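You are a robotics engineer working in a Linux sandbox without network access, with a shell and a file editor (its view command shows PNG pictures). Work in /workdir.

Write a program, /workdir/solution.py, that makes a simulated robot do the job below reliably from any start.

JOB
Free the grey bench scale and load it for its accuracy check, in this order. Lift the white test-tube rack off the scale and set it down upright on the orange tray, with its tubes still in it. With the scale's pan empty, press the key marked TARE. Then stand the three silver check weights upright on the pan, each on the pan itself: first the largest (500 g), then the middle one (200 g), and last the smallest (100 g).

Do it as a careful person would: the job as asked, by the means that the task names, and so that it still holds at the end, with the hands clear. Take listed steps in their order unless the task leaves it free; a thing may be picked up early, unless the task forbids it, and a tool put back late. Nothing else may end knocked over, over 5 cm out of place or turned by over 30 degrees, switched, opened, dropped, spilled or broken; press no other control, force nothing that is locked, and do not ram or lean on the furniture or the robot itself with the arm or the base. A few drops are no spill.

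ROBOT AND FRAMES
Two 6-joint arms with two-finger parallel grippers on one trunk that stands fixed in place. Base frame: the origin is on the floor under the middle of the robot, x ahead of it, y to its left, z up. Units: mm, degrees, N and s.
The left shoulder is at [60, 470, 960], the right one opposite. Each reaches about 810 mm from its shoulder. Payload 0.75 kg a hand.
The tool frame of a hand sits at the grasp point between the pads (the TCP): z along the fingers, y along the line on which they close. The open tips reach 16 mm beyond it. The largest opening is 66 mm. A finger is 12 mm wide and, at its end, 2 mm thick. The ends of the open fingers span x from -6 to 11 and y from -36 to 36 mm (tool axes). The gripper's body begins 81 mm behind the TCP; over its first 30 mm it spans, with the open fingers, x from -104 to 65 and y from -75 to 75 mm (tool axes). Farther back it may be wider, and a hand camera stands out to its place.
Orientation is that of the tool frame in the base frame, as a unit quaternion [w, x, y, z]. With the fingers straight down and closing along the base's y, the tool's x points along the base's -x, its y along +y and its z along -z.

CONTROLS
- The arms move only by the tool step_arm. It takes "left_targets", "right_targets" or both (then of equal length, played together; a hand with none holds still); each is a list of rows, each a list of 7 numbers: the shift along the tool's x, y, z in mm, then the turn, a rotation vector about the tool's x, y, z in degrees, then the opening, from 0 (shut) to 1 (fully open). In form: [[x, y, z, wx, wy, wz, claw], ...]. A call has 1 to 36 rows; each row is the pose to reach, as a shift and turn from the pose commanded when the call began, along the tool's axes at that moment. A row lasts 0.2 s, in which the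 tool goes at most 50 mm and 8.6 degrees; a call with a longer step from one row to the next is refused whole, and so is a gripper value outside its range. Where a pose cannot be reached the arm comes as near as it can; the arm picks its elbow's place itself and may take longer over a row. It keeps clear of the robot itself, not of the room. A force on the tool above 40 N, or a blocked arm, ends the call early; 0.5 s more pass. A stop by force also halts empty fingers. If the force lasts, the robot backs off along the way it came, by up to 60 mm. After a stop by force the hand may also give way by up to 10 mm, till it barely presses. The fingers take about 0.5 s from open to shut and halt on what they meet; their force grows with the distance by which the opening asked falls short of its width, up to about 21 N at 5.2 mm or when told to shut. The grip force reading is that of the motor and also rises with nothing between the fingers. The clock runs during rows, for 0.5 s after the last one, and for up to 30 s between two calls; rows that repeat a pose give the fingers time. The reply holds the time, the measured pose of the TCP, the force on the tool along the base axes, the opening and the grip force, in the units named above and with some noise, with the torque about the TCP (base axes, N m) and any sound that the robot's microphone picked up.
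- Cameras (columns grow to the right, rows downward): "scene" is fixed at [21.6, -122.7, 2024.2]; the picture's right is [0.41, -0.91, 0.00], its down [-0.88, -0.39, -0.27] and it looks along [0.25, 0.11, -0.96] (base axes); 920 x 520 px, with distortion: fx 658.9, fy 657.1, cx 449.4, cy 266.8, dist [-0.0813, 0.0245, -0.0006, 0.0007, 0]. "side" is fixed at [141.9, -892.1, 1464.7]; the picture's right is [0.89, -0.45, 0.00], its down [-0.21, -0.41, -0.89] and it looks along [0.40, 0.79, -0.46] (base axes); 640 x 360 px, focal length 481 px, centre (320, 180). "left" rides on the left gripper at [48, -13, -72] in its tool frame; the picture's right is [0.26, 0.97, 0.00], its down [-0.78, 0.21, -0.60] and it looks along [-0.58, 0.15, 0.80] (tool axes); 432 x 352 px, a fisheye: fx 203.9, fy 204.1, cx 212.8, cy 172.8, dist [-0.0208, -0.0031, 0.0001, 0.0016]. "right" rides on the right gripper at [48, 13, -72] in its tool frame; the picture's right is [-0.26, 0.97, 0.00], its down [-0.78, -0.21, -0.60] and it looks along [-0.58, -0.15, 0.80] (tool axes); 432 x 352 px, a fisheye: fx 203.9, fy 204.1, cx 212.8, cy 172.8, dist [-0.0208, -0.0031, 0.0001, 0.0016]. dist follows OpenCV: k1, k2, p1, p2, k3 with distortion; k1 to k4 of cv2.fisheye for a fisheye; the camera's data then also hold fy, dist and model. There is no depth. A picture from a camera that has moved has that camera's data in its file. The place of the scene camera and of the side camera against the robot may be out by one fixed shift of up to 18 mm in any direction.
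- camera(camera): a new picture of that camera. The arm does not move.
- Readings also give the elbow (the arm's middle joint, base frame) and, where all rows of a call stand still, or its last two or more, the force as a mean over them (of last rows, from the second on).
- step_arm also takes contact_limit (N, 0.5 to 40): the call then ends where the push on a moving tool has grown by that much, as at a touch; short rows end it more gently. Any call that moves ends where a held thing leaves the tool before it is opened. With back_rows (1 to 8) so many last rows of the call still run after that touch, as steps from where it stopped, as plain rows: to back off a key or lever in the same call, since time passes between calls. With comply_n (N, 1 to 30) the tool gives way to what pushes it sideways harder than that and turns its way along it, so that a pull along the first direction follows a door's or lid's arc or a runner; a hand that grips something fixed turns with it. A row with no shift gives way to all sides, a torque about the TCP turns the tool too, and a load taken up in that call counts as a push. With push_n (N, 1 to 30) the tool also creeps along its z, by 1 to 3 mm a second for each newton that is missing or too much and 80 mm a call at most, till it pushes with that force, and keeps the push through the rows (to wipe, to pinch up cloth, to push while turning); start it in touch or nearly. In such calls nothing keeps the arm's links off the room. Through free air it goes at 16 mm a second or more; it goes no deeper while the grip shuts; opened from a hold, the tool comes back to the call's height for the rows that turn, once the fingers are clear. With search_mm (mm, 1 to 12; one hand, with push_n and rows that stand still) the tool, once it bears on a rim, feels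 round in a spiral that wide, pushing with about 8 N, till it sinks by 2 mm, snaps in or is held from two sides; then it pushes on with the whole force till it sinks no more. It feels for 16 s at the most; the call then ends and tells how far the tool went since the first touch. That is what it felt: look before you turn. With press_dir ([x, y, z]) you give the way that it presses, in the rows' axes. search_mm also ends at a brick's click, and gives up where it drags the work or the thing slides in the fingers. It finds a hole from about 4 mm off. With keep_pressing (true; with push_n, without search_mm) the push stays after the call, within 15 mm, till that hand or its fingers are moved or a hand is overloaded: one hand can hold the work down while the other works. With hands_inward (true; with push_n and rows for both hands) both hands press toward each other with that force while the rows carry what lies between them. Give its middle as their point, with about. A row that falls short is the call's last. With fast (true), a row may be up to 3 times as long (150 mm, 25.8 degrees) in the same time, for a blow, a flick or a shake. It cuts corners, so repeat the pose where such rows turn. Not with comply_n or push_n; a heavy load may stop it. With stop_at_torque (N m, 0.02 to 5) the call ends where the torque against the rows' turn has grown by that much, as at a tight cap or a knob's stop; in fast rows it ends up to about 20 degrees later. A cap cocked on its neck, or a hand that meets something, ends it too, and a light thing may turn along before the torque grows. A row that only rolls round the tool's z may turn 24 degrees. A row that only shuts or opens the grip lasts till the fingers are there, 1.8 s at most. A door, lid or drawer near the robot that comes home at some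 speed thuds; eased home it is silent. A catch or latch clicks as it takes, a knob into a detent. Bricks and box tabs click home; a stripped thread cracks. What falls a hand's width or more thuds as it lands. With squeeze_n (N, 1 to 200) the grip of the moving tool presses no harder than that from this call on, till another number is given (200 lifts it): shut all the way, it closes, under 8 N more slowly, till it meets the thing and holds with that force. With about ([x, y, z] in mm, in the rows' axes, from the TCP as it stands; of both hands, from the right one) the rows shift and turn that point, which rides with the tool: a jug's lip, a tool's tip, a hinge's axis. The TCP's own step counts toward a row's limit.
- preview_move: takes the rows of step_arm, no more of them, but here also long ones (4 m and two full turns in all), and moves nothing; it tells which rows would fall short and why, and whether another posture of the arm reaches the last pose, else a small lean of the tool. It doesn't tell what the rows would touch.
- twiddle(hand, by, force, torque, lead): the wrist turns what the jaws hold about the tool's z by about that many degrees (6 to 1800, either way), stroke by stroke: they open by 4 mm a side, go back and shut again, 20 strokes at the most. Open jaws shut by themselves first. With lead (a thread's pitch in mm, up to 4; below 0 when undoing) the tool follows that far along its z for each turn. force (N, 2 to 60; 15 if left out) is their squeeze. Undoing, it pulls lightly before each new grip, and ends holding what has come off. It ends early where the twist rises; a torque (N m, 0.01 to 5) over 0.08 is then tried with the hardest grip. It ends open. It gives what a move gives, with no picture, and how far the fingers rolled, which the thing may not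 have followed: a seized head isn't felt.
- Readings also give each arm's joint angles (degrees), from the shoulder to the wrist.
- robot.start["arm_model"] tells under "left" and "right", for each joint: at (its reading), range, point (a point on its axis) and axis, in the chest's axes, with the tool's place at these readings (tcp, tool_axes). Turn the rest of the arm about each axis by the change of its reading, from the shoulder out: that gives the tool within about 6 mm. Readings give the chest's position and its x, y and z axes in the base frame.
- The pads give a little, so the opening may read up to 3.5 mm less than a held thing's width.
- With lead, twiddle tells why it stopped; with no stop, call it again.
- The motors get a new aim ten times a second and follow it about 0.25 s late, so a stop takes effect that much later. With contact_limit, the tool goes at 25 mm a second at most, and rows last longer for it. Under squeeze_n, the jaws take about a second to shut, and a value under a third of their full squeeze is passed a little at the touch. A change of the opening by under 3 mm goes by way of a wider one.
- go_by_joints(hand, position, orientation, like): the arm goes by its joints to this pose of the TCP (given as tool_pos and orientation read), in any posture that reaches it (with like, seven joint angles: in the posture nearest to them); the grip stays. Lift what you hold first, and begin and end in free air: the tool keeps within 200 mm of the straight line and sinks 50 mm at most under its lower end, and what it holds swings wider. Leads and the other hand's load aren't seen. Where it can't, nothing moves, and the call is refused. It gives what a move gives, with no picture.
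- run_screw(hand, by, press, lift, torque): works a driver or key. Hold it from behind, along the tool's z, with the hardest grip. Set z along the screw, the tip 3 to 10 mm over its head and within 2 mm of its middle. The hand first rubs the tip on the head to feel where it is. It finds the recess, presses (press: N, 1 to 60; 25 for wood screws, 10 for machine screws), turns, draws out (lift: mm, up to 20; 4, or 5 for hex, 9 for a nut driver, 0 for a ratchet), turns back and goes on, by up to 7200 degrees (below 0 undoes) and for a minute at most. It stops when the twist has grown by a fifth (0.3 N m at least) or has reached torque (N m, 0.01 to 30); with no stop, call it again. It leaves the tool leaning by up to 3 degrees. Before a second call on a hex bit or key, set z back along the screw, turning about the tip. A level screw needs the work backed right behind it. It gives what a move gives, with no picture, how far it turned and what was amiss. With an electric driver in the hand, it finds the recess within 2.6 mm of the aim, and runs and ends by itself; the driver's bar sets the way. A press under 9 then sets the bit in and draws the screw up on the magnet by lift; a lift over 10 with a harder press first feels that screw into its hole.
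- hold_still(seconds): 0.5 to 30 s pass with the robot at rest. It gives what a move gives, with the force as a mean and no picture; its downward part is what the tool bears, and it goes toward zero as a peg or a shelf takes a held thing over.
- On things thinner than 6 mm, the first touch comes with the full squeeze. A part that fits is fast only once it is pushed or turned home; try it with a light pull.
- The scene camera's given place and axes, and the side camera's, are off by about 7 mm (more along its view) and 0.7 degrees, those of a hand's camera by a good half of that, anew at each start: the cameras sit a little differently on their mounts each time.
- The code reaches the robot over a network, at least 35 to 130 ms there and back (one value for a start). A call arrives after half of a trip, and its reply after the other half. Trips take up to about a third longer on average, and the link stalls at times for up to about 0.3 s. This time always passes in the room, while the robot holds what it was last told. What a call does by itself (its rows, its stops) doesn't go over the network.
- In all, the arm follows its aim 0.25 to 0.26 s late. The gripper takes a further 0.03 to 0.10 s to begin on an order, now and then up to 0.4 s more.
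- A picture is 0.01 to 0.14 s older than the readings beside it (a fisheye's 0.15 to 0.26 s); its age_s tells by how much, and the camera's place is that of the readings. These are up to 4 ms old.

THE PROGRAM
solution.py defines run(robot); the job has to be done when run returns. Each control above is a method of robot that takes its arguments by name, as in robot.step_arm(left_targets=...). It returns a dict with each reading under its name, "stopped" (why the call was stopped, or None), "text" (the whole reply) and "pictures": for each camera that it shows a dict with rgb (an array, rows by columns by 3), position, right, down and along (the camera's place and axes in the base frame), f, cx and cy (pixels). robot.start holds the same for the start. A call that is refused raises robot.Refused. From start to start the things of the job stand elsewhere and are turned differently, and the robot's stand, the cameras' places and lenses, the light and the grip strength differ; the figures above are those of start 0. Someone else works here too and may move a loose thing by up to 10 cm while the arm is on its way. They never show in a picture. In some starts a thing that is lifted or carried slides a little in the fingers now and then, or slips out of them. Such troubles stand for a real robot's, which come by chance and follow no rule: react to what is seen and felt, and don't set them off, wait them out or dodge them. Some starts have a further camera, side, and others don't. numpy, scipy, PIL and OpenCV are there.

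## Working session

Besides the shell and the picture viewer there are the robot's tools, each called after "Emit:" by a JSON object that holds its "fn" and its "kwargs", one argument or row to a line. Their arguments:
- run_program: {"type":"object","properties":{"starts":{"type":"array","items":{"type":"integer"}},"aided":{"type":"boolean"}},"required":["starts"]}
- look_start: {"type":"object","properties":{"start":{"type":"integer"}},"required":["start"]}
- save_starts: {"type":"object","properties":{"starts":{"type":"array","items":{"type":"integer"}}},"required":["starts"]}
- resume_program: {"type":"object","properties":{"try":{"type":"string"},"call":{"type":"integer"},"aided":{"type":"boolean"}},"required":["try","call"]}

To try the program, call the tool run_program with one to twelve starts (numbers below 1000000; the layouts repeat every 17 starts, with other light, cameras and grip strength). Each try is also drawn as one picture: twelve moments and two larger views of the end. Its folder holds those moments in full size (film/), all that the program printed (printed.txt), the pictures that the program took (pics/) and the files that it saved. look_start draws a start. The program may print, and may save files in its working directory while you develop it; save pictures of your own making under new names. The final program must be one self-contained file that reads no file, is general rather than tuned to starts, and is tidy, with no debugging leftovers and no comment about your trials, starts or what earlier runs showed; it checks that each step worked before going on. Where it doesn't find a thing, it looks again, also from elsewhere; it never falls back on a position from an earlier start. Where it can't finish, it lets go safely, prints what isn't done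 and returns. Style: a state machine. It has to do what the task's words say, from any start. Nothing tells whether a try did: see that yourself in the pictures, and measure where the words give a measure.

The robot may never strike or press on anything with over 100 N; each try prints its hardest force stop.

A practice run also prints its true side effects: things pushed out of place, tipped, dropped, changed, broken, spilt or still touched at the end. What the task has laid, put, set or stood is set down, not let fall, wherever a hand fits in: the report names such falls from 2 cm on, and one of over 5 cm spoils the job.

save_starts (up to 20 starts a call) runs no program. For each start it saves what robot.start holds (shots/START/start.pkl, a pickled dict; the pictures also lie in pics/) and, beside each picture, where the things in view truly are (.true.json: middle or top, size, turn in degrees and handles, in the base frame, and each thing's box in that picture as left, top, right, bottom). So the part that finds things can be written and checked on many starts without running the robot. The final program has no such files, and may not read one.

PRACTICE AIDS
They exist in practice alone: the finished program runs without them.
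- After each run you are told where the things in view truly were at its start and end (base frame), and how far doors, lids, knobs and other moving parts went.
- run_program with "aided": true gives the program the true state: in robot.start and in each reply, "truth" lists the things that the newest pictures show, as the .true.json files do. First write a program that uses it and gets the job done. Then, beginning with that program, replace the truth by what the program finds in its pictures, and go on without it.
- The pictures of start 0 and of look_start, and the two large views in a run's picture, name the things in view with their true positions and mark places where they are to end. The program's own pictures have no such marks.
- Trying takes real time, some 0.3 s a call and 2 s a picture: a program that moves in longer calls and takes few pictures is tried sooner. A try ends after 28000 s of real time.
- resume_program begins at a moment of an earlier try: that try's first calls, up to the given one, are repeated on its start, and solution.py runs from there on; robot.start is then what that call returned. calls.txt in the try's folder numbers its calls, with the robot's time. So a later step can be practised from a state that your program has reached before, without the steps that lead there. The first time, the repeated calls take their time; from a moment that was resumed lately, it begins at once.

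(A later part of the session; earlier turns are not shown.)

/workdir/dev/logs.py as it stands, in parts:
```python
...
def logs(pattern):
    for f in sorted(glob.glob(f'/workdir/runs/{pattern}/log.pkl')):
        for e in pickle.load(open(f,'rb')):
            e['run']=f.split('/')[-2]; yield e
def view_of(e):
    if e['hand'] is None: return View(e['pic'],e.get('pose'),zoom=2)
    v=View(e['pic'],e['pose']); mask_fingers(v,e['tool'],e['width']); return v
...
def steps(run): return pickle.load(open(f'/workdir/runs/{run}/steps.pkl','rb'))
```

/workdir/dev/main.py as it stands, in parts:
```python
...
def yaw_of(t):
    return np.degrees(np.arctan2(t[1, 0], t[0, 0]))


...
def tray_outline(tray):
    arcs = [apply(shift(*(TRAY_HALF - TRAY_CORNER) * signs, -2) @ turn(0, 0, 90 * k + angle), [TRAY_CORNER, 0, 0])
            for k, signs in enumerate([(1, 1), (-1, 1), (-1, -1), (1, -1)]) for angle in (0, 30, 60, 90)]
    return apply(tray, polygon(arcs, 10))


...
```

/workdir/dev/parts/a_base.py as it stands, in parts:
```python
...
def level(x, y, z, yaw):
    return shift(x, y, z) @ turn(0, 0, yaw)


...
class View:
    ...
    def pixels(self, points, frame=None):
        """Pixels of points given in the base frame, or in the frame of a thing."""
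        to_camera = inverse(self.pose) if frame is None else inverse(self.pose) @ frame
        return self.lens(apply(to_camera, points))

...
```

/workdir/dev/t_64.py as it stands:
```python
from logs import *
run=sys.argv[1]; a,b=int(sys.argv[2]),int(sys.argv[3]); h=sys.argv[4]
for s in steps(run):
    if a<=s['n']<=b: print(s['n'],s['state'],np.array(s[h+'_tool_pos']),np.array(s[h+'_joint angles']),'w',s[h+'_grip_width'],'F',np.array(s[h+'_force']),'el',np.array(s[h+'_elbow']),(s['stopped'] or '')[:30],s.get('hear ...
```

```bash
cd /workdir/dev; python t_64.py 023_start66 98 113 right | cut -c1-150; python t_64.py 023_start66 124 134 right | cut -c1-150; echo;  python t_64.py 023_start98 108 125 right | cut -c1-150; cat ../runs/023_start98/printed.txt ../runs/023_start66/printed.txt | cut -c1-150; cat ../runs/023_start98/trace.txt
```

```text
98 take_weight [320.2  -8.5 881.3] [ 60.3  33.3   0.   76.2   0.8  61.1 -11.6] w 57.0 F [-2.6 -5.8  2.6] el [ 163.4 -285.7 1178.9]  
99 take_weight [320.6  -7.3 882.3] [ 60.3  33.3   0.   76.    0.8  61.1 -11.2] w 57.0 F [ -8.1 -14.5  -2.2] el [ 163.4 -285.7 1178.9]  
100 take_weight [320.5  -7.5 882.7] [ 60.3  33.3   0.   75.8   0.8  61.4 -11.2] w 57.0 F [-6.1 -9.3 -1.3] el [ 163.4 -285.7 1178.9]  
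101 take_weight [320.7  -7.5 882.8] [ 60.3  33.3   0.   75.8   0.8  61.5 -11.3] w 35.7 F [-5.  -8.3 -0.4] el [ 163.4 -285.7 1178.9]  
102 take_weight [319.5  -9.9 888.7] [ 60.3  33.3   0.   74.4   0.8  64.3 -11.3] w 35.7 F [ -0.9  -1.  -12.7] el [ 163.4 -285.7 1178.9]  
103 take_weight [322.   -7.3 897.3] [ 60.3  32.9   0.   73.6   0.5  64.7 -11.3] w 35.7 F [  2.8   3.7 -12.4] el [ 165.1 -285.5 1179.2]  
104 carry_weight [340.6 -49.8 914.9] [56.7 26.2  0.  81.4 -1.1 62.7 -2.7] w 35.8 F [  4.2   6.9 -12.7] el [ 161.1 -316.1 1202.8]  
105 carry_weight [350.  -80.4 913.4] [54.2 22.6  0.  87.5 -2.4 60.2  4.4] w 35.8 F [12.4 19.5 -6.4] el [ 159.7 -330.4 1214.5]  
106 set_weight [350.9 -80.7 909. ] [54.2 22.6  0.  88.7 -2.9 58.3  4.5] w 35.8 F [4.8 4.1 6.2] el [ 158.6 -333.1 1213.8]  
107 set_weight [351.9 -77.9 908.9] [54.3 22.9  0.  88.3 -2.9 58.   4.5] w 35.8 F [ -9.4 -15.4   3.8] el [ 160.6 -331.5 1211.9]  
108 set_weight [352.4 -77.1 908.8] [54.3 23.1  0.  88.  -2.8 58.2  4.2] w 35.8 F [ -6.7 -11.8  10.7] el [ 161.5 -331.9 1215.4]  
109 set_weight [352.5 -77.2 908.8] [54.3 23.1  0.  87.9 -2.8 58.3  4.1] w 35.8 F [-2.  -7.3 19.7] el [ 161.5 -331.9 1215.4]  
110 set_weight [352.6 -77.2 908.8] [54.2 23.1  0.  87.9 -2.7 58.3  4. ] w 35.8 F [ -5.6 -13.6  21.7] el [ 161.5 -331.9 1215.4]  
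111 set_weight [352.6 -77.5 908.1] [54.2 23.1  0.  88.  -2.7 58.2  4. ] w 35.9 F [ -5.8 -15.   25. ] el [ 161.5 -331.9 1215.4]  
112 set_weight [350.8 -76.  894. ] [54.4 24.3  0.  89.1 -2.6 56.1  4.7] w 36.0 F [ 4.1 -1.8 32.6] el [ 163.2 -326.6 1209.4]  
113 set_weight [350.4 -75.7 889.5] [54.5 24.7  0.  89.2 -2.5 55.9  4.8] w 35.9 F [ 0.  -6.5 31.6] el [ 161.8 -320.9 1207.7]  
124 set_weight [349.2 -81.6 897.7] [54.2 23.7  0.  89.1 -2.4 57.8  4.4] w 35.9 F [0.9 2.2 2.6] el [ 162.6 -329.1 1211.3]  
125 set_weight [348.6 -80.1 896.6] [54.4 24.2  0.  88.5 -2.5 58.5  4.4] w 35.9 F [-10.4 -15.4  -6. ] el [ 164.  -326.7 1209. ]  
126 set_weight [348.7 -79.6 896.7] [54.4 24.2  0.  88.4 -2.7 58.4  4.4] w 35.9 F [-3.4 -6.4 -5.5] el [ 164.  -326.7 1209. ]  
127 set_weight [349.3 -79.2 897.4] [54.4 24.2  0.  88.3 -2.7 58.4  4.1] w 35.9 F [-3.8 -4.6 -8.8] el [ 164.  -326.7 1209. ]  
128 set_weight [349.8 -77.8 898.7] [54.4 24.2  0.  88.1 -2.3 58.3  4.1] w 35.9 F [ 0.4  1.5 -9.7] el [ 164.  -326.7 1209. ]  
129 set_weight [350.1 -80.9 892.8] [54.3 24.1  0.  89.4 -3.  56.9  4.8] w 35.9 F [ 5.2  7.7 -1.2] el [ 164.  -326.7 1209. ]  
130 set_weight [349.1 -81.9 889.7] [54.3 24.1  0.  90.1 -3.  56.2  4.8] w 35.9 F [ 4.3  5.1 -0.3] el [ 164.  -326.7 1209. ]  
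131 set_weight [347.7 -83.4 886.5] [54.3 24.1  0.  90.7 -2.8 55.8  4.8] w 35.9 F [-0.2  0.7  0.6] el [ 164.  -326.7 1209. ]  
132 set_weight [347.3 -84.7 883.6] [54.3 24.2  0.  91.2 -2.9 55.4  4.8] w 35.9 F [1.2 0.8 1.7] el [ 164.  -326.7 1209. ]  
133 set_weight [346.2 -86.1 878.7] [54.3 24.3  0.  92.  -3.  54.5  4.8] w 35.9 F [1.8 2.3 0.8] el [ 165.9 -326.3 1210.9]  
134 set_weight [346.2 -86.3 874.2] [54.3 24.8  0.  92.3 -3.  53.9  4.8] w 35.9 F [1.5 2.9 1.2] el [ 166.7 -325.6 1205.7]  

108 take_weight [ 413.6 -109.2  886.3] [45.7 27.   0.  86.2 -0.4 55.2 -0.4] w 56.5 F [ 5.   4.2 -5.2] el [ 190.7 -335.6 1200.2]  
109 take_weight [ 413.6 -108.9  886.7] [45.7 27.   0.  86.2 -0.3 55.2 -0.4] w 56.5 F [11.  12.  -1.5] el [ 190.7 -335.6 1200.2]  
110 take_weight [ 413.6 -108.4  887.6] [45.7 26.8  0.  86.3 -0.1 54.9 -0.5] w 35.6 F [ 9.   8.1 -0.7] el [ 191.9 -337.7 1199. ]  
111 take_weight [ 413.2 -109.4  898.4] [45.6 26.3  0.  84.9  0.  57.7 -0.7] w 36.0 F [ -0.2  -1.1 -15.5] el [ 189.3 -337.5 1204. ]  
112 take_weight [ 414.7 -106.3  914.2] [45.7 24.8  0.  84.4 -0.1 57.9 -0.7] w 36.0 F [ 4.1  4.4 -0.9] el [ 182.7 -341.  1207.9]  
113 take_weight [ 415.2 -106.7  913.9] [45.7 24.8  0.  84.4 -0.2 57.9 -0.2] w 36.0 F [-3.2 -2.3  1.1] el [ 185.5 -340.7 1207.4]  
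114 take_weight [ 415.4 -106.6  913.6] [45.7 24.8  0.  84.4 -0.2 57.7 -0.2] w 36.0 F [ 4.3  3.6 11.9] el [ 185.5 -340.7 1207.4]  
115 take_weight [ 415.5 -106.7  913.6] [45.6 24.8  0.  84.5 -0.1 57.7 -0.6] w 36.0 F [-3.9 -1.1 13.6] el [ 185.5 -340.7 1207.4]  
116 take_weight [ 415.5 -106.7  913.6] [45.6 24.8  0.  84.5 -0.1 57.7 -0.6] w 36.0 F [ 5.6  6.8 23. ] el [ 185.5 -340.7 1207.4]  
117 carry_weight [368.6 -86.9 913.5] [51.9 22.7  0.  87.9 -2.2 57.8  6.4] w 36.0 F [13.9 14.1  6.2] el [ 164.8 -336.2 1216.2]  
118 carry_weight [353.6 -80.7 913.3] [53.9 22.2  0.  88.5 -2.7 58.1  9. ] w 36.0 F [12.  12.3  6.4] el [ 159.8 -334.2 1213.2]  
119 set_weight [354.8 -79.3 913.1] [53.9 21.8  0.  89.4 -2.7 56.5  9.1] w 36.0 F [-1.3 -3.5 16.3] el [ 157.8 -333.5 1216.6]  
120 set_weight [355.5 -78.  912.6] [53.7 21.8  0.  89.5 -2.2 55.9  8.4] w 35.8 F [ 1.2  0.6 25.6] el [ 158.5 -334.6 1217.5]  
121 set_weight [355.8 -78.2 912.1] [53.6 21.9  0.  89.5 -2.  55.8  8.6] w 35.8 F [-11.4 -17.3  21.5] el [ 158.5 -334.6 1217.5]  
122 set_weight [356.9 -77.  909. ] [53.6 22.6  0.  89.  -2.  55.9  8.7] w 35.7 F [-10.9 -18.   23.5] el [ 159.6 -333.2 1214.9]  
123 set_weight [356.9 -77.1 908.8] [53.7 22.6  0.  89.  -2.3 55.9  8.8] w 35.8 F [ 2.9 -2.2 31.3] el [ 159.6 -333.2 1214.9]  
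124 set_weight [356.9 -77.1 908.5] [53.7 22.7  0.  89.  -2.3 55.9  8.7] w 35.8 F [ -4.  -11.   27.2] el [ 159.6 -333.2 1214.9]  
125 set_weight [357.2 -75.5 893.3] [53.8 24.1  0.  89.7 -2.3 53.9  8.2] w 34.6 F [ 8.6  4.6 31.8] el [ 164.9 -324.9 1209.7]  
[132] set_weight: the right hand stopped in row 3 (right hand): the force on the tool passed its limit at 40 N (the readings are from after the stop);
[221] take_weight: the small weight is not where it was seen
The scale is tared and loaded.
calls 259
[120] set_weight: the right hand stopped in row 3 (right hand): the force on the tool passed its limit at 41 N (the readings are from after the stop);
The scale is tared and loaded.
calls 257
survey@0 find_weights@3 take_rack@4 take_rack@8 take_rack@10 carry_rack@44 set_rack@55 survey@76 find_weights@79 press_tare@80 survey@90 find_weights@93 take_weight@94 take_weight@97 carry_weight@116 set_weight@118 recover@132 survey@133 find_weights@137 take_weight@138 carry_weight@155 set_weight@163 survey@176 find_weights@179 take_weight@180 carry_weight@198 set_weight@204 survey@211 find_weights@215 take_weight@216 recover@221 survey@222 find_weights@225 take_weight@226 carry_weight@238 set_weight@244 survey@255 find_weights@258
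[('tray', 1.0), ('scale', 1.1), ('rack 62', 1.6), ('rack 25', 1.6), ('key', 1.5), ('scale', 0.9), ('large', 1.1), ('large', 1.5), ('middle', 1.5), ('small', 1.4), ('small', 1.5)]
```

```bash
cd /workdir/dev
cat > t_feel.py <<'E'
from logs import *
import itertools
n=0
for f in sorted(glob.glob('/workdir/runs/02[23]_*/steps.pkl')):
    run=f.split('/')[-2]; S=steps(run)
    for st,g in itertools.groupby(range(len(S)),key=lambda i:S[i]['state']):
        g=list(g)
        if st!=sys.argv[1]: continue
        h=min(('left','right'),key=lambda h:S[g[0]][h+'_grip_width'] if abs(S[g[0]][h+'_tool_pos'][2]-S[g[-1]][h+'_tool_pos'][2])>3 else 99)
        w=S[g[0]][h+'_grip_width']; out=[]
        for i in g:
            if S[i][h+'_grip_width']>w+6: break
            out.append(f"{S[i][h+'_tool_pos'][2]-S[i-1][h+'_tool_pos'][2]:.1f}/{S[i][h+'_force'][2]:.0f}")
        print(run[9:],h[0],round(w),' '.join(out[-12:]))
E
python t_feel.py set_weight
```

```text
52 r 36 -12.3/3 -13.6/2 -1.0/0
52 r 26 -12.7/5 -10.4/5 -5.4/6 -3.5/5 -0.2/8
52 r 20 -10.9/7 -13.1/6 -2.0/6 -3.6/6 -1.2/9 -0.3/11
53 r 36 -11.9/2 -10.7/2 -2.5/3 -3.9/2 -2.6/2 -0.2/12
53 r 26 -11.9/5 -10.2/3 -2.2/4 -1.8/4 -2.1/4 -2.8/12 -0.1/13
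53 r 20 -8.7/6 -8.8/-6 2.4/-8 -10.5/6 -5.2/6 -0.3/15
55 r 36 -9.1/3 -2.1/0 -5.2/-9 0.6/-10 -9.0/2 -1.4/3 -4.7/3 -2.4/10 -0.1/15
55 r 26 -20.3/5 -10.4/5 -3.2/4 -2.6/5 -1.8/8 0.0/10
55 r 20 -8.7/5 -8.6/-6 0.5/-5 2.2/-6 -9.7/7 -3.6/7 -3.3/7 -0.5/11
59 r 36 -13.6/2 -8.4/-1 3.5/-13 8.5/-6 -11.4/-0 -4.8/-1 -4.0/0 0.2/5
59 r 26 -18.1/4 -13.0/5 -5.3/5 -2.0/6 0.0/15
59 l 21 -12.6/5 -5.2/4 1.3/-9 5.4/-10 0.5/4 0.2/-4 -8.5/-3 -3.4/4 -5.1/-4 -0.1/7
61 l 36 -9.0/1 -1.3/3 -3.6/-8 -9.1/3 -2.3/4 -3.7/2 -1.4/6 -0.3/18
62 r 36 -10.2/1 0.1/-3 -0.6/-3 0.1/-1 6.3/-9 -6.6/0 -3.2/-0 -2.1/0 -0.9/1
62 r 26 -15.4/5 0.7/-6 0.9/-5 -8.8/6 -4.4/4 -4.2/6 -0.1/13
62 r 20 -10.8/4 -12.2/7 -5.0/6 -1.6/8 0.3/10
63 r 36 -11.9/2 -9.4/2 -3.2/1 -4.4/-2 -0.2/12
63 r 26 -13.2/4 0.1/-1 3.0/-4 -11.5/5 -4.5/5 -2.0/7 0.0/10
63 r 20 -11.8/6 -8.2/-6 -8.7/5 -3.0/6 -3.4/6 -2.8/8 0.1/13
64 r 36 -7.9/1 -1.7/-14 -4.0/-7
64 l 35 -11.9/-0 -9.9/1 -2.6/1 -6.3/2 -0.1/8
64 l 66 0.0/1
64 r 26 -29.1/-5 8.1/-11 -4.8/-10
64 l 66 0.0/-0 0.0/1 0.1/1
64 r 26 -13.9/-0 0.9/-0 -9.1/2 -3.9/3 -2.7/3 -2.3/4 0.0/7
64 r 26 -12.7/6 -11.8/3 -0.8/5
64 l 20 -11.1/6 -7.7/6 -3.5/6 -4.1/10 -0.4/17
65 r 36 -10.6/2 -12.9/2 -2.9/2 -3.8/6 -0.2/12
65 r 26 -14.2/5 -3.8/3 1.8/-11 1.7/-12 -6.1/3 -3.5/3 -3.6/2 -3.1/4 -2.6/8 0.2/11
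65 l 20 -12.8/4 -0.2/-4 0.2/-6 4.5/0 -9.6/2 -4.2/2 -3.5/2 0.0/4
66 r 36 -13.7/0 -12.0/-4 -1.6/1 -3.4/3 -0.1/6
66 r 36 -7.9/1 -17.4/2 -0.2/4
66 r 26 -13.8/4 0.4/4 -0.7/-6 -0.1/0 -0.1/-8 0.4/0 -3.9/2 -2.9/3 -2.5/2 -2.6/3 -2.3/2 -0.3/3
66 l 21 -12.0/6 -1.3/4 0.1/-4 2.3/2 -8.3/-2 -0.8/4
67 r 36 -10.4/4 -13.4/8 -0.3/11
67 r 26 -10.0/6 -2.5/6 -8.0/6 -3.2/6 -2.9/6 -0.5/11
67 l 20 0.9/-4 0.8/-8 1.2/-8 0.4/-2 2.5/-4 -8.4/3 -2.4/2 -1.6/4 -2.8/4 -2.2/3 -3.2/3 -0.2/6
68 r 36 -14.2/3 -0.7/1 0.0/-8 1.9/-12 -9.5/0 -4.3/-1 -3.2/-4 -3.8/-0 -0.4/11
68 r 26 -12.7/4 -9.3/3 -4.9/4 -3.5/2 -2.0/5 -2.6/5 -0.1/8
68 l 20 -19.7/4 2.3/-9 5.3/-7 -15.7/3 -4.5/-0 -0.8/5
100 r 36 -5.0/0 -2.6/1 -7.2/-5 0.9/-5 -8.7/2 -3.6/2 -4.3/1 -0.7/9
100 l 36 -12.8/2 -0.3/-3 -0.1/-4 1.8/-5 -8.6/1 -4.5/-6 -3.4/2 -1.6/-3 -0.1/6
100 r 26 -13.0/5 0.8/-5 0.3/-4 -0.8/-6 1.1/-6 -6.1/3 -1.9/2 -0.9/4
100 l 20 -11.3/7 -12.8/5 -3.4/7 -3.6/12 -0.2/18
64 r 36 -5.4/0 -2.1/-7 -2.8/-8 -11.1/2 -3.5/5 -0.1/11
64 r 36 -20.6/-0 -8.5/2 -2.2/2 -2.0/2 -3.9/2 -0.5/5
64 l 36 -17.5/2 -10.8/1 -5.3/3 -0.4/5
64 r 26 -13.1/3 -0.5/2 0.9/4 -1.7/2 -0.9/-2 0.7/-6 -2.8/2 -0.4/3
64 l 20 -10.7/6 -9.2/5 -3.1/5 -5.2/6 -1.5/14 -0.1/16
66 r 36 0.0/20 0.0/22 -0.7/25 -14.1/33 -4.5/32 -3.9/33 -3.4/34 -3.8/32 -4.8/33 -3.3/34 -4.8/32 -0.7/0
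66 r 36 -1.1/-6 0.1/-6 0.7/-9 1.3/-10 -5.9/-1 -3.1/-0 -3.2/1 -2.9/2 -4.9/1 -4.5/1 -3.4/2 -0.4/8
66 l 36 -28.5/-3 -0.4/-4 0.1/-2 -0.1/-5 -2.4/-4 1.4/-15 -3.3/-2 -1.3/-2 -2.0/-1 -1.5/-1 -0.3/0
66 r 26 -13.8/4 -0.3/-5 1.8/-4 -8.1/5 -5.5/3 -2.6/5 0.0/7
66 l 20 -14.8/7 0.7/-8 -0.1/4 -6.6/4 -3.1/4 -3.1/5 -1.5/6 -0.9/11
69 r 36 -9.6/0 -0.6/-9 0.2/-10 5.4/-7 -6.5/-3 -2.9/-1 -2.4/0 -2.5/2 -1.6/1 -2.0/3 0.0/4
69 r 26 -14.1/5 -9.6/4 -3.7/5 -4.2/5 -2.9/6 -0.1/10
69 r 20 -12.9/7 -11.3/5 -1.8/6 -3.2/6 -2.8/6 -0.4/10
70 r 36 -12.5/1 -0.7/-1 0.1/-14 1.6/-9 2.2/-14 -7.7/-8 0.0/-0
70 r 27 -11.5/6 -12.6/4 -3.5/5 -4.3/4 -0.7/10
70 r 20 -20.1/4 1.0/-8 5.0/-8 -3.1/3 -5.8/5 -2.0/5 -0.9/6
71 r 36 -10.4/0 0.4/-11 -0.2/-10 -0.5/1 -1.4/0 -9.6/2 -3.3/2 -2.2/2 -2.2/5 -0.5/12
71 r 26 -15.0/3 -9.5/4 -3.2/5 -4.2/5 -1.2/14
71 r 20 -13.5/6 -6.1/-4 2.2/-5 -10.2/6 -4.9/6 -2.0/11 -0.1/12
72 r 35 -7.6/-2 -3.7/1 -3.0/-4 -12.3/3 -4.0/3 -4.3/2 -0.5/9
72 r 26 -8.1/5 -8.5/-1 -9.8/6 -1.9/6 -2.7/6 -3.0/5 -2.1/7 -0.1/11
72 r 20 -9.2/6 -6.8/-2 -10.8/6 -3.5/6 -5.0/7 -0.9/18
73 r 35 -12.1/2 -10.4/2 -3.7/2 -0.6/10
73 r 26 -11.2/5 -10.6/5 -3.1/5 -3.2/6 -1.5/10 -0.1/15
73 r 20 -15.8/7 -0.2/-5 -9.1/7 -4.0/6 -2.8/6 0.0/13
78 l 36 -9.6/0 -9.7/2 -4.3/2 -4.6/-3 -0.8/16
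81 r 36 -8.3/-4 -0.7/-8 -3.4/-8 -11.5/4 -3.7/2 -3.1/3 -0.3/10
81 l 36 -7.2/0 -2.1/-4 0.2/-7 -2.7/-7 -12.5/2 -2.8/3 -3.9/3 -0.2/5
81 r 26 -12.8/5 -10.7/4 -0.1/6
81 l 21 -11.0/5 -4.8/4 -8.1/6 -5.3/6 -2.9/7 0.0/16
83 r 35 -4.1/0 -1.8/1 -6.6/-6 -10.6/3 -3.5/1 -3.2/4 0.0/11
83 l 36 -12.5/2 -0.9/-8 1.1/-10 -7.1/2 -5.3/-4 -2.7/3 -3.9/4 -0.3/9
83 r 26 -14.1/2 2.4/-8 -8.6/4 -1.5/3 -1.5/4 -5.5/2 -0.4/10
83 l 20 -15.1/6 0.0/2 1.1/-9 1.9/-1 -8.2/4 -3.6/4 -3.3/4 -3.0/3 -0.9/9
98 r 36 -0.5/22 -3.1/24 -0.2/31 -0.3/27 -15.2/32 -3.6/30 -3.5/31 -7.2/32 -2.0/33 -2.0/34 -1.2/34 -6.8/2
98 l 36 -9.4/-5 0.1/-8 0.2/-9 0.9/-11 1.0/4 -4.9/1 -12.1/2 -5.1/2 -1.7/8 -0.2/10
98 r 26 -12.2/5 -12.2/6 -3.3/5 -0.6/6
98 l 20 -12.5/6 -0.9/-4 1.2/-3 0.5/-3 -8.6/6 -6.0/6 -1.2/6 0.0/10
```

```bash
cd /workdir/dev; python t_feel.py set_rack | awk '{s=$1" "$2" "$3; for(i=NF-6;i<=NF;i++) s=s" "$i; print s}'
```

```text
52 l 42 1.2/-8 -21.0/6 -10.9/6 -3.0/6 -2.7/3 -1.9/7 -0.6/10
53 l 42 0.1/-6 2.5/-4 -11.0/3 -3.6/3 -3.1/8 -1.9/12 -0.2/13
55 l 43 -20.7/3 -2.7/-4 0.1/-6 1.1/-6 -10.5/4 -3.0/8 -0.2/15
59 l 43 2.2/-6 -21.0/5 -12.6/6 -3.4/4 -3.1/5 -1.8/14 0.3/16
61 l 42 0.0/3 -0.1/-6 1.7/-4 -1.6/3 -1.6/6 -1.7/11 -0.2/14
62 l 42 -3.6/-0 4.0/-10 -19.1/3 -4.2/-5 -13.1/4 1.4/-1 -0.7/4
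63 l 42 -3.3/0 -0.1/-1 1.2/-5 -9.7/6 -2.9/6 -2.8/5 -1.0/8
64 l 42 -0.1/-7 3.8/-3 -2.3/2 -1.4/3 -1.2/4 -3.0/3 -1.0/6
65 l 42 -26.1/2 1.0/-5 2.1/-4 -10.8/4 -5.0/4 -4.0/7 -0.5/14
66 l 43 2.5/-2 -13.6/4 -7.3/-4 -11.0/5 -3.3/5 -4.6/2 -0.8/8
67 l 42 -22.3/5 -3.6/-6 1.2/-2 -11.9/4 -1.5/-3 3.1/-5 -0.6/5
68 l 42 -0.8/-4 0.5/-3 -10.1/5 -3.5/4 -4.8/3 -1.9/6 -0.7/13
68 l 42 -6.9/2 -12.1/4 -4.1/4 -3.6/4 -2.0/4 -1.5/10 -0.2/16
100 l 42 2.0/-8 -22.4/5 -13.0/5 -0.4/-4 -0.3/-3 2.2/-5 -0.3/3
64 l 43 0.0/-6 0.3/-6 -2.6/3 -3.0/0 -1.4/4 -2.3/8 -0.4/12
66 l 42 -5.3/4 -2.9/-5 -0.1/2 -0.1/-2 -2.0/-2 -2.8/2 -0.4/7
69 l 42 -0.9/1 -1.0/1 -20.4/7 -12.3/6 -3.3/5 -2.0/6 -0.1/11
70 l 42 -6.1/15 -0.8/14 -0.1/14 -0.2/16 -0.1/21 -0.1/23 -0.2/32
70 l 43 1.0/-7 -2.3/-1 -2.6/3 -3.1/4 -3.9/4 -1.6/10 -0.8/12
71 l 42 -6.2/4 -4.0/-5 1.6/-6 -11.5/3 -3.4/3 -1.9/4 -1.2/6
72 l 42 -0.9/-4 2.9/-10 -1.6/-0 -1.6/1 -1.3/1 -1.6/4 -1.0/9
73 l 43 1.1/-8 0.7/-10 -9.0/5 -1.5/3 -4.9/5 -2.2/9 -0.7/19
78 l 42 -3.2/1 -15.8/3 -2.4/3 -4.4/1 -11.9/4 -2.5/6 -0.7/12
81 l 42 0.3/-7 2.3/-11 2.3/-7 -3.4/-1 -2.0/-4 -2.2/4 -0.1/6
83 l 42 -16.5/4 -4.1/-5 -0.7/-4 -12.0/4 -5.1/3 -2.8/7 -0.5/8
98 l 42 -5.1/-4 1.7/-6 -9.8/4 -3.7/4 -3.6/4 -3.1/7 -0.7/13
```

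```bash
cd /workdir/dev; cat ../runs/023_start70/printed.txt | cut -c1-150; head -1 ../runs/023_start70/trace.txt; cat > x.py <<'E'
from logs import *
for e in logs('023_start70'):
    t=e['truth']; r=t.get('test-tube rack'); 
    if e['n']<12: print(e['n'],e['tag'],e['hand'],None if e['room']['tray'] is None else (e['room']['tray'][:3,3],round(yaw_of(e['room']['tray']),1)),t['orange tray']['centre'],t['orange tray']['yaw'])
    if e['tag'] in('set_rack',) or 70<e['n']<125: print(e['n'],e['tag'],e['hand'],r['centre'],r['tilt'],r['yaw'],e['room']['rack'][:3,3] if e['room']['rack'] is not None else None,e.get('width'))
E
python x.py
```

```text
[7] take_rack: the tray is no longer where it was
[206] take_weight: the large weight is not where it was seen
The scale is tared and loaded.
calls 322
survey@0 find_weights@3 take_rack@4 recover@7 survey@7 find_weights@8 take_rack@9 take_rack@13 take_rack@16 carry_rack@40 carry_rack@46 pass_rack@47 carry_rack@82 set_rack@89 survey@106 find_weights@121 take_rack@124 take_rack@127 carry_rack@152 set_rack@157 survey@180 find_weights@183 press_tare@184 survey@199 find_weights@202 take_weight@203 recover@206 survey@207 find_weights@210 take_weight@211 carry_weight@227 set_weight@235 survey@245 find_weights@249 take_weight@250 carry_weight@264 set_weight@272 survey@280 find_weights@283 take_weight@284 carry_weight@297 set_weight@307 survey@317 find_weights@321
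3 survey None None [484.0, 168.0, 859.0] 94.0
4 find_weights None (array([413.9, 226.5, 869. ]), np.float64(3.1)) [484.0, 168.0, 859.0] 94.0
6 take_rack left (array([413.9, 226.5, 869. ]), np.float64(3.1)) [484.0, 168.0, 859.0] 94.0
8 survey None (array([413.9, 226.5, 869. ]), np.float64(3.1)) [484.0, 168.0, 859.0] 94.0
9 find_weights None (array([413.9, 226.5, 869. ]), np.float64(3.1)) [484.0, 168.0, 859.0] 94.0
11 take_rack left (array([413.9, 226.5, 869. ]), np.float64(3.1)) [484.0, 168.0, 859.0] 94.0
72 pass_rack left [360.0, 4.0, 1017.0] 1 -179.0 [ 340.1   16.9 1050.4] 53.4
81 pass_rack left [361.0, 5.0, 1017.0] 0 -179.0 [ 339.8   17.6 1050.4] 42.4
83 carry_rack left [361.0, 5.0, 1019.0] 1 -179.0 [ 339.9   17.8 1049.7] 42.4
90 set_rack None [436.0, 212.0, 934.0] 1 -175.0 [ 339.4   17.3 1051.2] None
91 set_rack left [436.0, 212.0, 933.0] 1 -175.0 [ 339.4   17.3 1051.2] 42.4
93 set_rack left [435.0, 212.0, 930.0] 1 -175.0 [415.3 227.3 966.3] 42.4
95 set_rack left [435.0, 212.0, 909.0] 1 -175.0 [414.7 227.3 962.3] 42.4
106 set_rack left [427.0, 205.0, 899.0] 5 -176.0 [416.5 225.5 933.7] 54.6
109 survey None [427.0, 205.0, 899.0] 5 -176.0 [407.2 215.9 932.2] None
110 survey None [427.0, 205.0, 899.0] 5 -176.0 [407.2 215.9 932.2] None
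112 survey right [427.0, 205.0, 899.0] 5 -176.0 [407.2 215.9 932.2] 66.0
114 survey right [427.0, 205.0, 899.0] 5 -176.0 [407.2 215.9 932.2] 66.0
116 survey right [427.0, 205.0, 899.0] 5 -176.0 [407.2 215.9 932.2] 66.0
121 survey left [427.0, 205.0, 899.0] 5 -176.0 [407.2 215.9 932.2] 66.2
124 find_weights None [427.0, 205.0, 899.0] 5 -176.0 [407.2 215.9 932.2] None
158 set_rack None [471.0, 155.0, 939.0] 2 -87.0 [409.1 220.1 959.8] None
159 set_rack left [472.0, 154.0, 940.0] 2 -87.0 [409.1 220.1 959.8] 42.6
161 set_rack left [485.0, 163.0, 935.0] 2 -87.0 [458.3 170.6 967.7] 42.6
168 set_rack left [487.0, 163.0, 916.0] 2 -86.0 [471.3 179.6 963.2] 42.6
180 set_rack left [488.0, 162.0, 889.0] 0 -86.0 [474.8 179.9 920.2] 53.4
```

```bash
cd /workdir/dev; cat parts/a_base.py | sed -n 120,249p; cat > x.py <<'E'
from logs import *
ims=[]
for e in logs('023_start70'):
    if e['n'] in (3,6,11):
        v=view_of(e); im=e['pic']['rgb'][:,:,::-1].copy(); T=level(413.9,226.5,869,3.1); k=2 if e['hand'] is None else 1
        for p in v.pixels(tray_outline(T)[:,0])/k: cv2.circle(im,tuple(int(a) for a in p),1,(255,0,0),-1)
        ims.append(cv2.resize(im,(im.shape[1]*520//im.shape[0],520)))
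cv2.imwrite('a.png',np.hstack(ims))
E
python x.py
```

```text
        if self.fisheye:
            r = np.linalg.norm(xy, axis=-1, keepdims=True) + 1e-9
            a = np.minimum(np.arctan2(r, z), 1.5)
            s = a * a
            xy = xy / r * a * (1 + s * (k[0] + s * (k[1] + s * (k[2] + s * k[3]))))
        else:
            xy = np.clip(xy / np.maximum(z, 1e-3), -1.6, 1.6)
            s = (xy * xy).sum(-1, keepdims=True)
            cross = 2 * xy.prod(-1, keepdims=True)
            xy = (xy * (1 + s * (k[0] + s * (k[1] + s * k[4])))
                  + cross * k[[2, 3]] + (s + 2 * xy * xy) * k[[3, 2]])
        return xy * self.focal + self.centre

    def pixels(self, points, frame=None):
        """Pixels of points given in the base frame, or in the frame of a thing."""
        to_camera = inverse(self.pose) if frame is None else inverse(self.pose) @ frame
        return self.lens(apply(to_camera, points))

    def sample(self, image, pixels):
        """Values of an image at pixels; zero outside it."""
        flat = pixels.reshape(-1, 2).astype(np.float32)
        padded = np.resize(flat, (len(flat) // 1024 + 1, 1024, 2))
        values = cv2.remap(image, padded, None, cv2.INTER_LINEAR)
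        return values.reshape(-1, *image.shape[2:])[:len(flat)].reshape(pixels.shape[:-1] + image.shape[2:])

    def hide(self, points, frame=None, margin=2):
        """Marks what lies behind a convex thing as out of view."""
        hull = cv2.convexHull(self.pixels(points, frame).reshape(-1, 2).round().astype(np.int32))
        cv2.fillConvexPoly(self.clear, hull, 0)
        cv2.polylines(self.clear, [hull], True, 0, 2 * margin + 1)

    def shows(self, pixels):
        return self.sample(self.clear, pixels) > 0.99


LEVEL = [10, 10, 0.1, 0.01, 0.01, 3]  # the spread of a pose whose height is known and which stands level


def fit_pose(residuals, start, sigma):
    """The pose near start with the least residuals; sigma holds the spread of its six parts."""
    sigma = np.array(sigma, float)

    def cost(v):
        return np.r_[residuals(start @ untwist(v * sigma)), v]

    return start @ untwist(least_squares(cost, np.zeros(6), loss="soft_l1", max_nfev=15).x * sigma)


def normals(view, frame, points, tangents):
    """Unit normals, in the picture, of lines that pass through points."""
    along = unit(view.pixels(points + tangents, frame) - view.pixels(points, frame))
    return along[..., ::-1] * [1, -1]


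class Edges:
    """The edges in an image, for matching an outline: an array of line pieces, each given by its two ends.

    Where the edges are signed, the brighter side lies to the left of each piece."""

    def __init__(self, view, image, faint, signed=True):
        self.view, self.power = view, 1 if signed else 2
        dx, dy = (ndimage.gaussian_filter(image, 0.7, order=order) / faint for order in ((0, 1), (1, 0)))
        steep = np.hypot(dx, dy) + 1e-6
        sharp = np.maximum(steep - 0.9 * cv2.GaussianBlur(steep, (0, 0), 2.5), 0)  # soft shadows drop out
        field = ((dx + 1j * dy) / steep) ** self.power * sharp / (sharp + 1)
        self.field = cv2.GaussianBlur(np.dstack([field.real, field.imag]).astype(np.float32), (0, 0), 0.7)

    def project(self, pieces):
        """Middles, unit normals and lengths of line pieces in the picture."""
        ends = self.view.pixels(pieces)
        along = ends[..., 1, :] - ends[..., 0, :]
        return ends.mean(-2), unit(along)[..., ::-1] * [1, -1], np.linalg.norm(along, axis=-1)

    def response(self, pixels, normal):
        wanted = (normal @ [1, 1j]) ** self.power
        field = self.view.sample(self.field, pixels)
        return field[..., 0] * wanted.real + field[..., 1] * wanted.imag

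    def match(self, pieces):
        """How well outlines agree with the edges, up to 1, and the share of each that is in view."""
        pixels, normal, length = self.project(pieces)
        seen = length * self.view.shows(pixels)
        return (self.response(pixels, normal) * seen).sum(-1) / (seen.sum(-1) + 5), seen.sum(-1) / length.sum(-1)

    def refine(self, outline, start, sigma, reaches):
        """The pose near start in which an outline, given as a function of the pose, lies best on the edges."""
        frame = start
        for reach in reaches:
            pieces = apply(inverse(frame), outline(frame))
            pixels, normal, length = self.project(apply(frame, pieces))
            offsets = np.linspace(-1, 1, 33)[:, None]
            tries = pixels + reach * offsets[..., None] * normal
            response = self.response(tries, normal)
            best = (response * (1 - 0.25 * offsets ** 2)).argmax(0), np.arange(len(pixels))
            weight = 3 * np.maximum(response[best], 0) * self.view.shows(tries).all(0) * np.sqrt(np.minimum(length / 6, 1))
            frame = fit_pose(lambda t: ((self.project(apply(t, pieces))[0] - tries[best]) * normal).sum(1) * weight,
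                             start, sigma)
        return frame


def polygon(corners, step):
    """The outline through corners and back to the first, in pieces no longer than step."""
    corners = np.array(corners, float)
    points = np.concatenate([np.linspace(a, b, int(np.ceil(np.linalg.norm(b - a) / step)), endpoint=False)
                             for a, b in zip(corners, np.roll(corners, -1, 0))])
    return np.stack([points, np.roll(points, -1, 0)], 1)


def rectangle(x0, x1, y0, y1, z, step):
    """The outline of a bright rectangle."""
    return polygon([(x0, y0, z), (x1, y0, z), (x1, y1, z), (x0, y1, z)], step)


def flattened(view, image, plane, half, step):
    """An image as it lies on a plane: its values, which of them are in view, and their places on the plane."""
    places = lattice(*[np.arange(-h, h + 0.1, step) for h in half], [0])[:, :, 0]
    pixels = view.pixels(places, plane)
    return view.sample(image, pixels), view.shows(pixels), places


def best_stamp(flat, places, stamp, yaws):
    """The score and pose on the plane at which a pattern, given as a function of x and y, best fits a flat image."""
    step = places[1, 0, 0] - places[0, 0, 0]
    patch = lattice(*[np.arange(-int(200 / step), int(200 / step) + 1) * step] * 2, [0])[:, :, 0]
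    found = []
    for yaw in yaws:
        kernel = stamp(*np.abs(apply(turn(0, 0, -yaw), patch)[..., :2]).transpose(2, 0, 1)).astype(np.float32)
        scores = cv2.filter2D(flat.astype(np.float32), -1, kernel / np.abs(kernel).sum(), borderType=cv2.BORDER_CONSTANT)
        found.append((scores.max(), level(*places.reshape(-1, 3)[scores.argmax()], yaw)))
    return max(found, key=lambda f: f[0])
```

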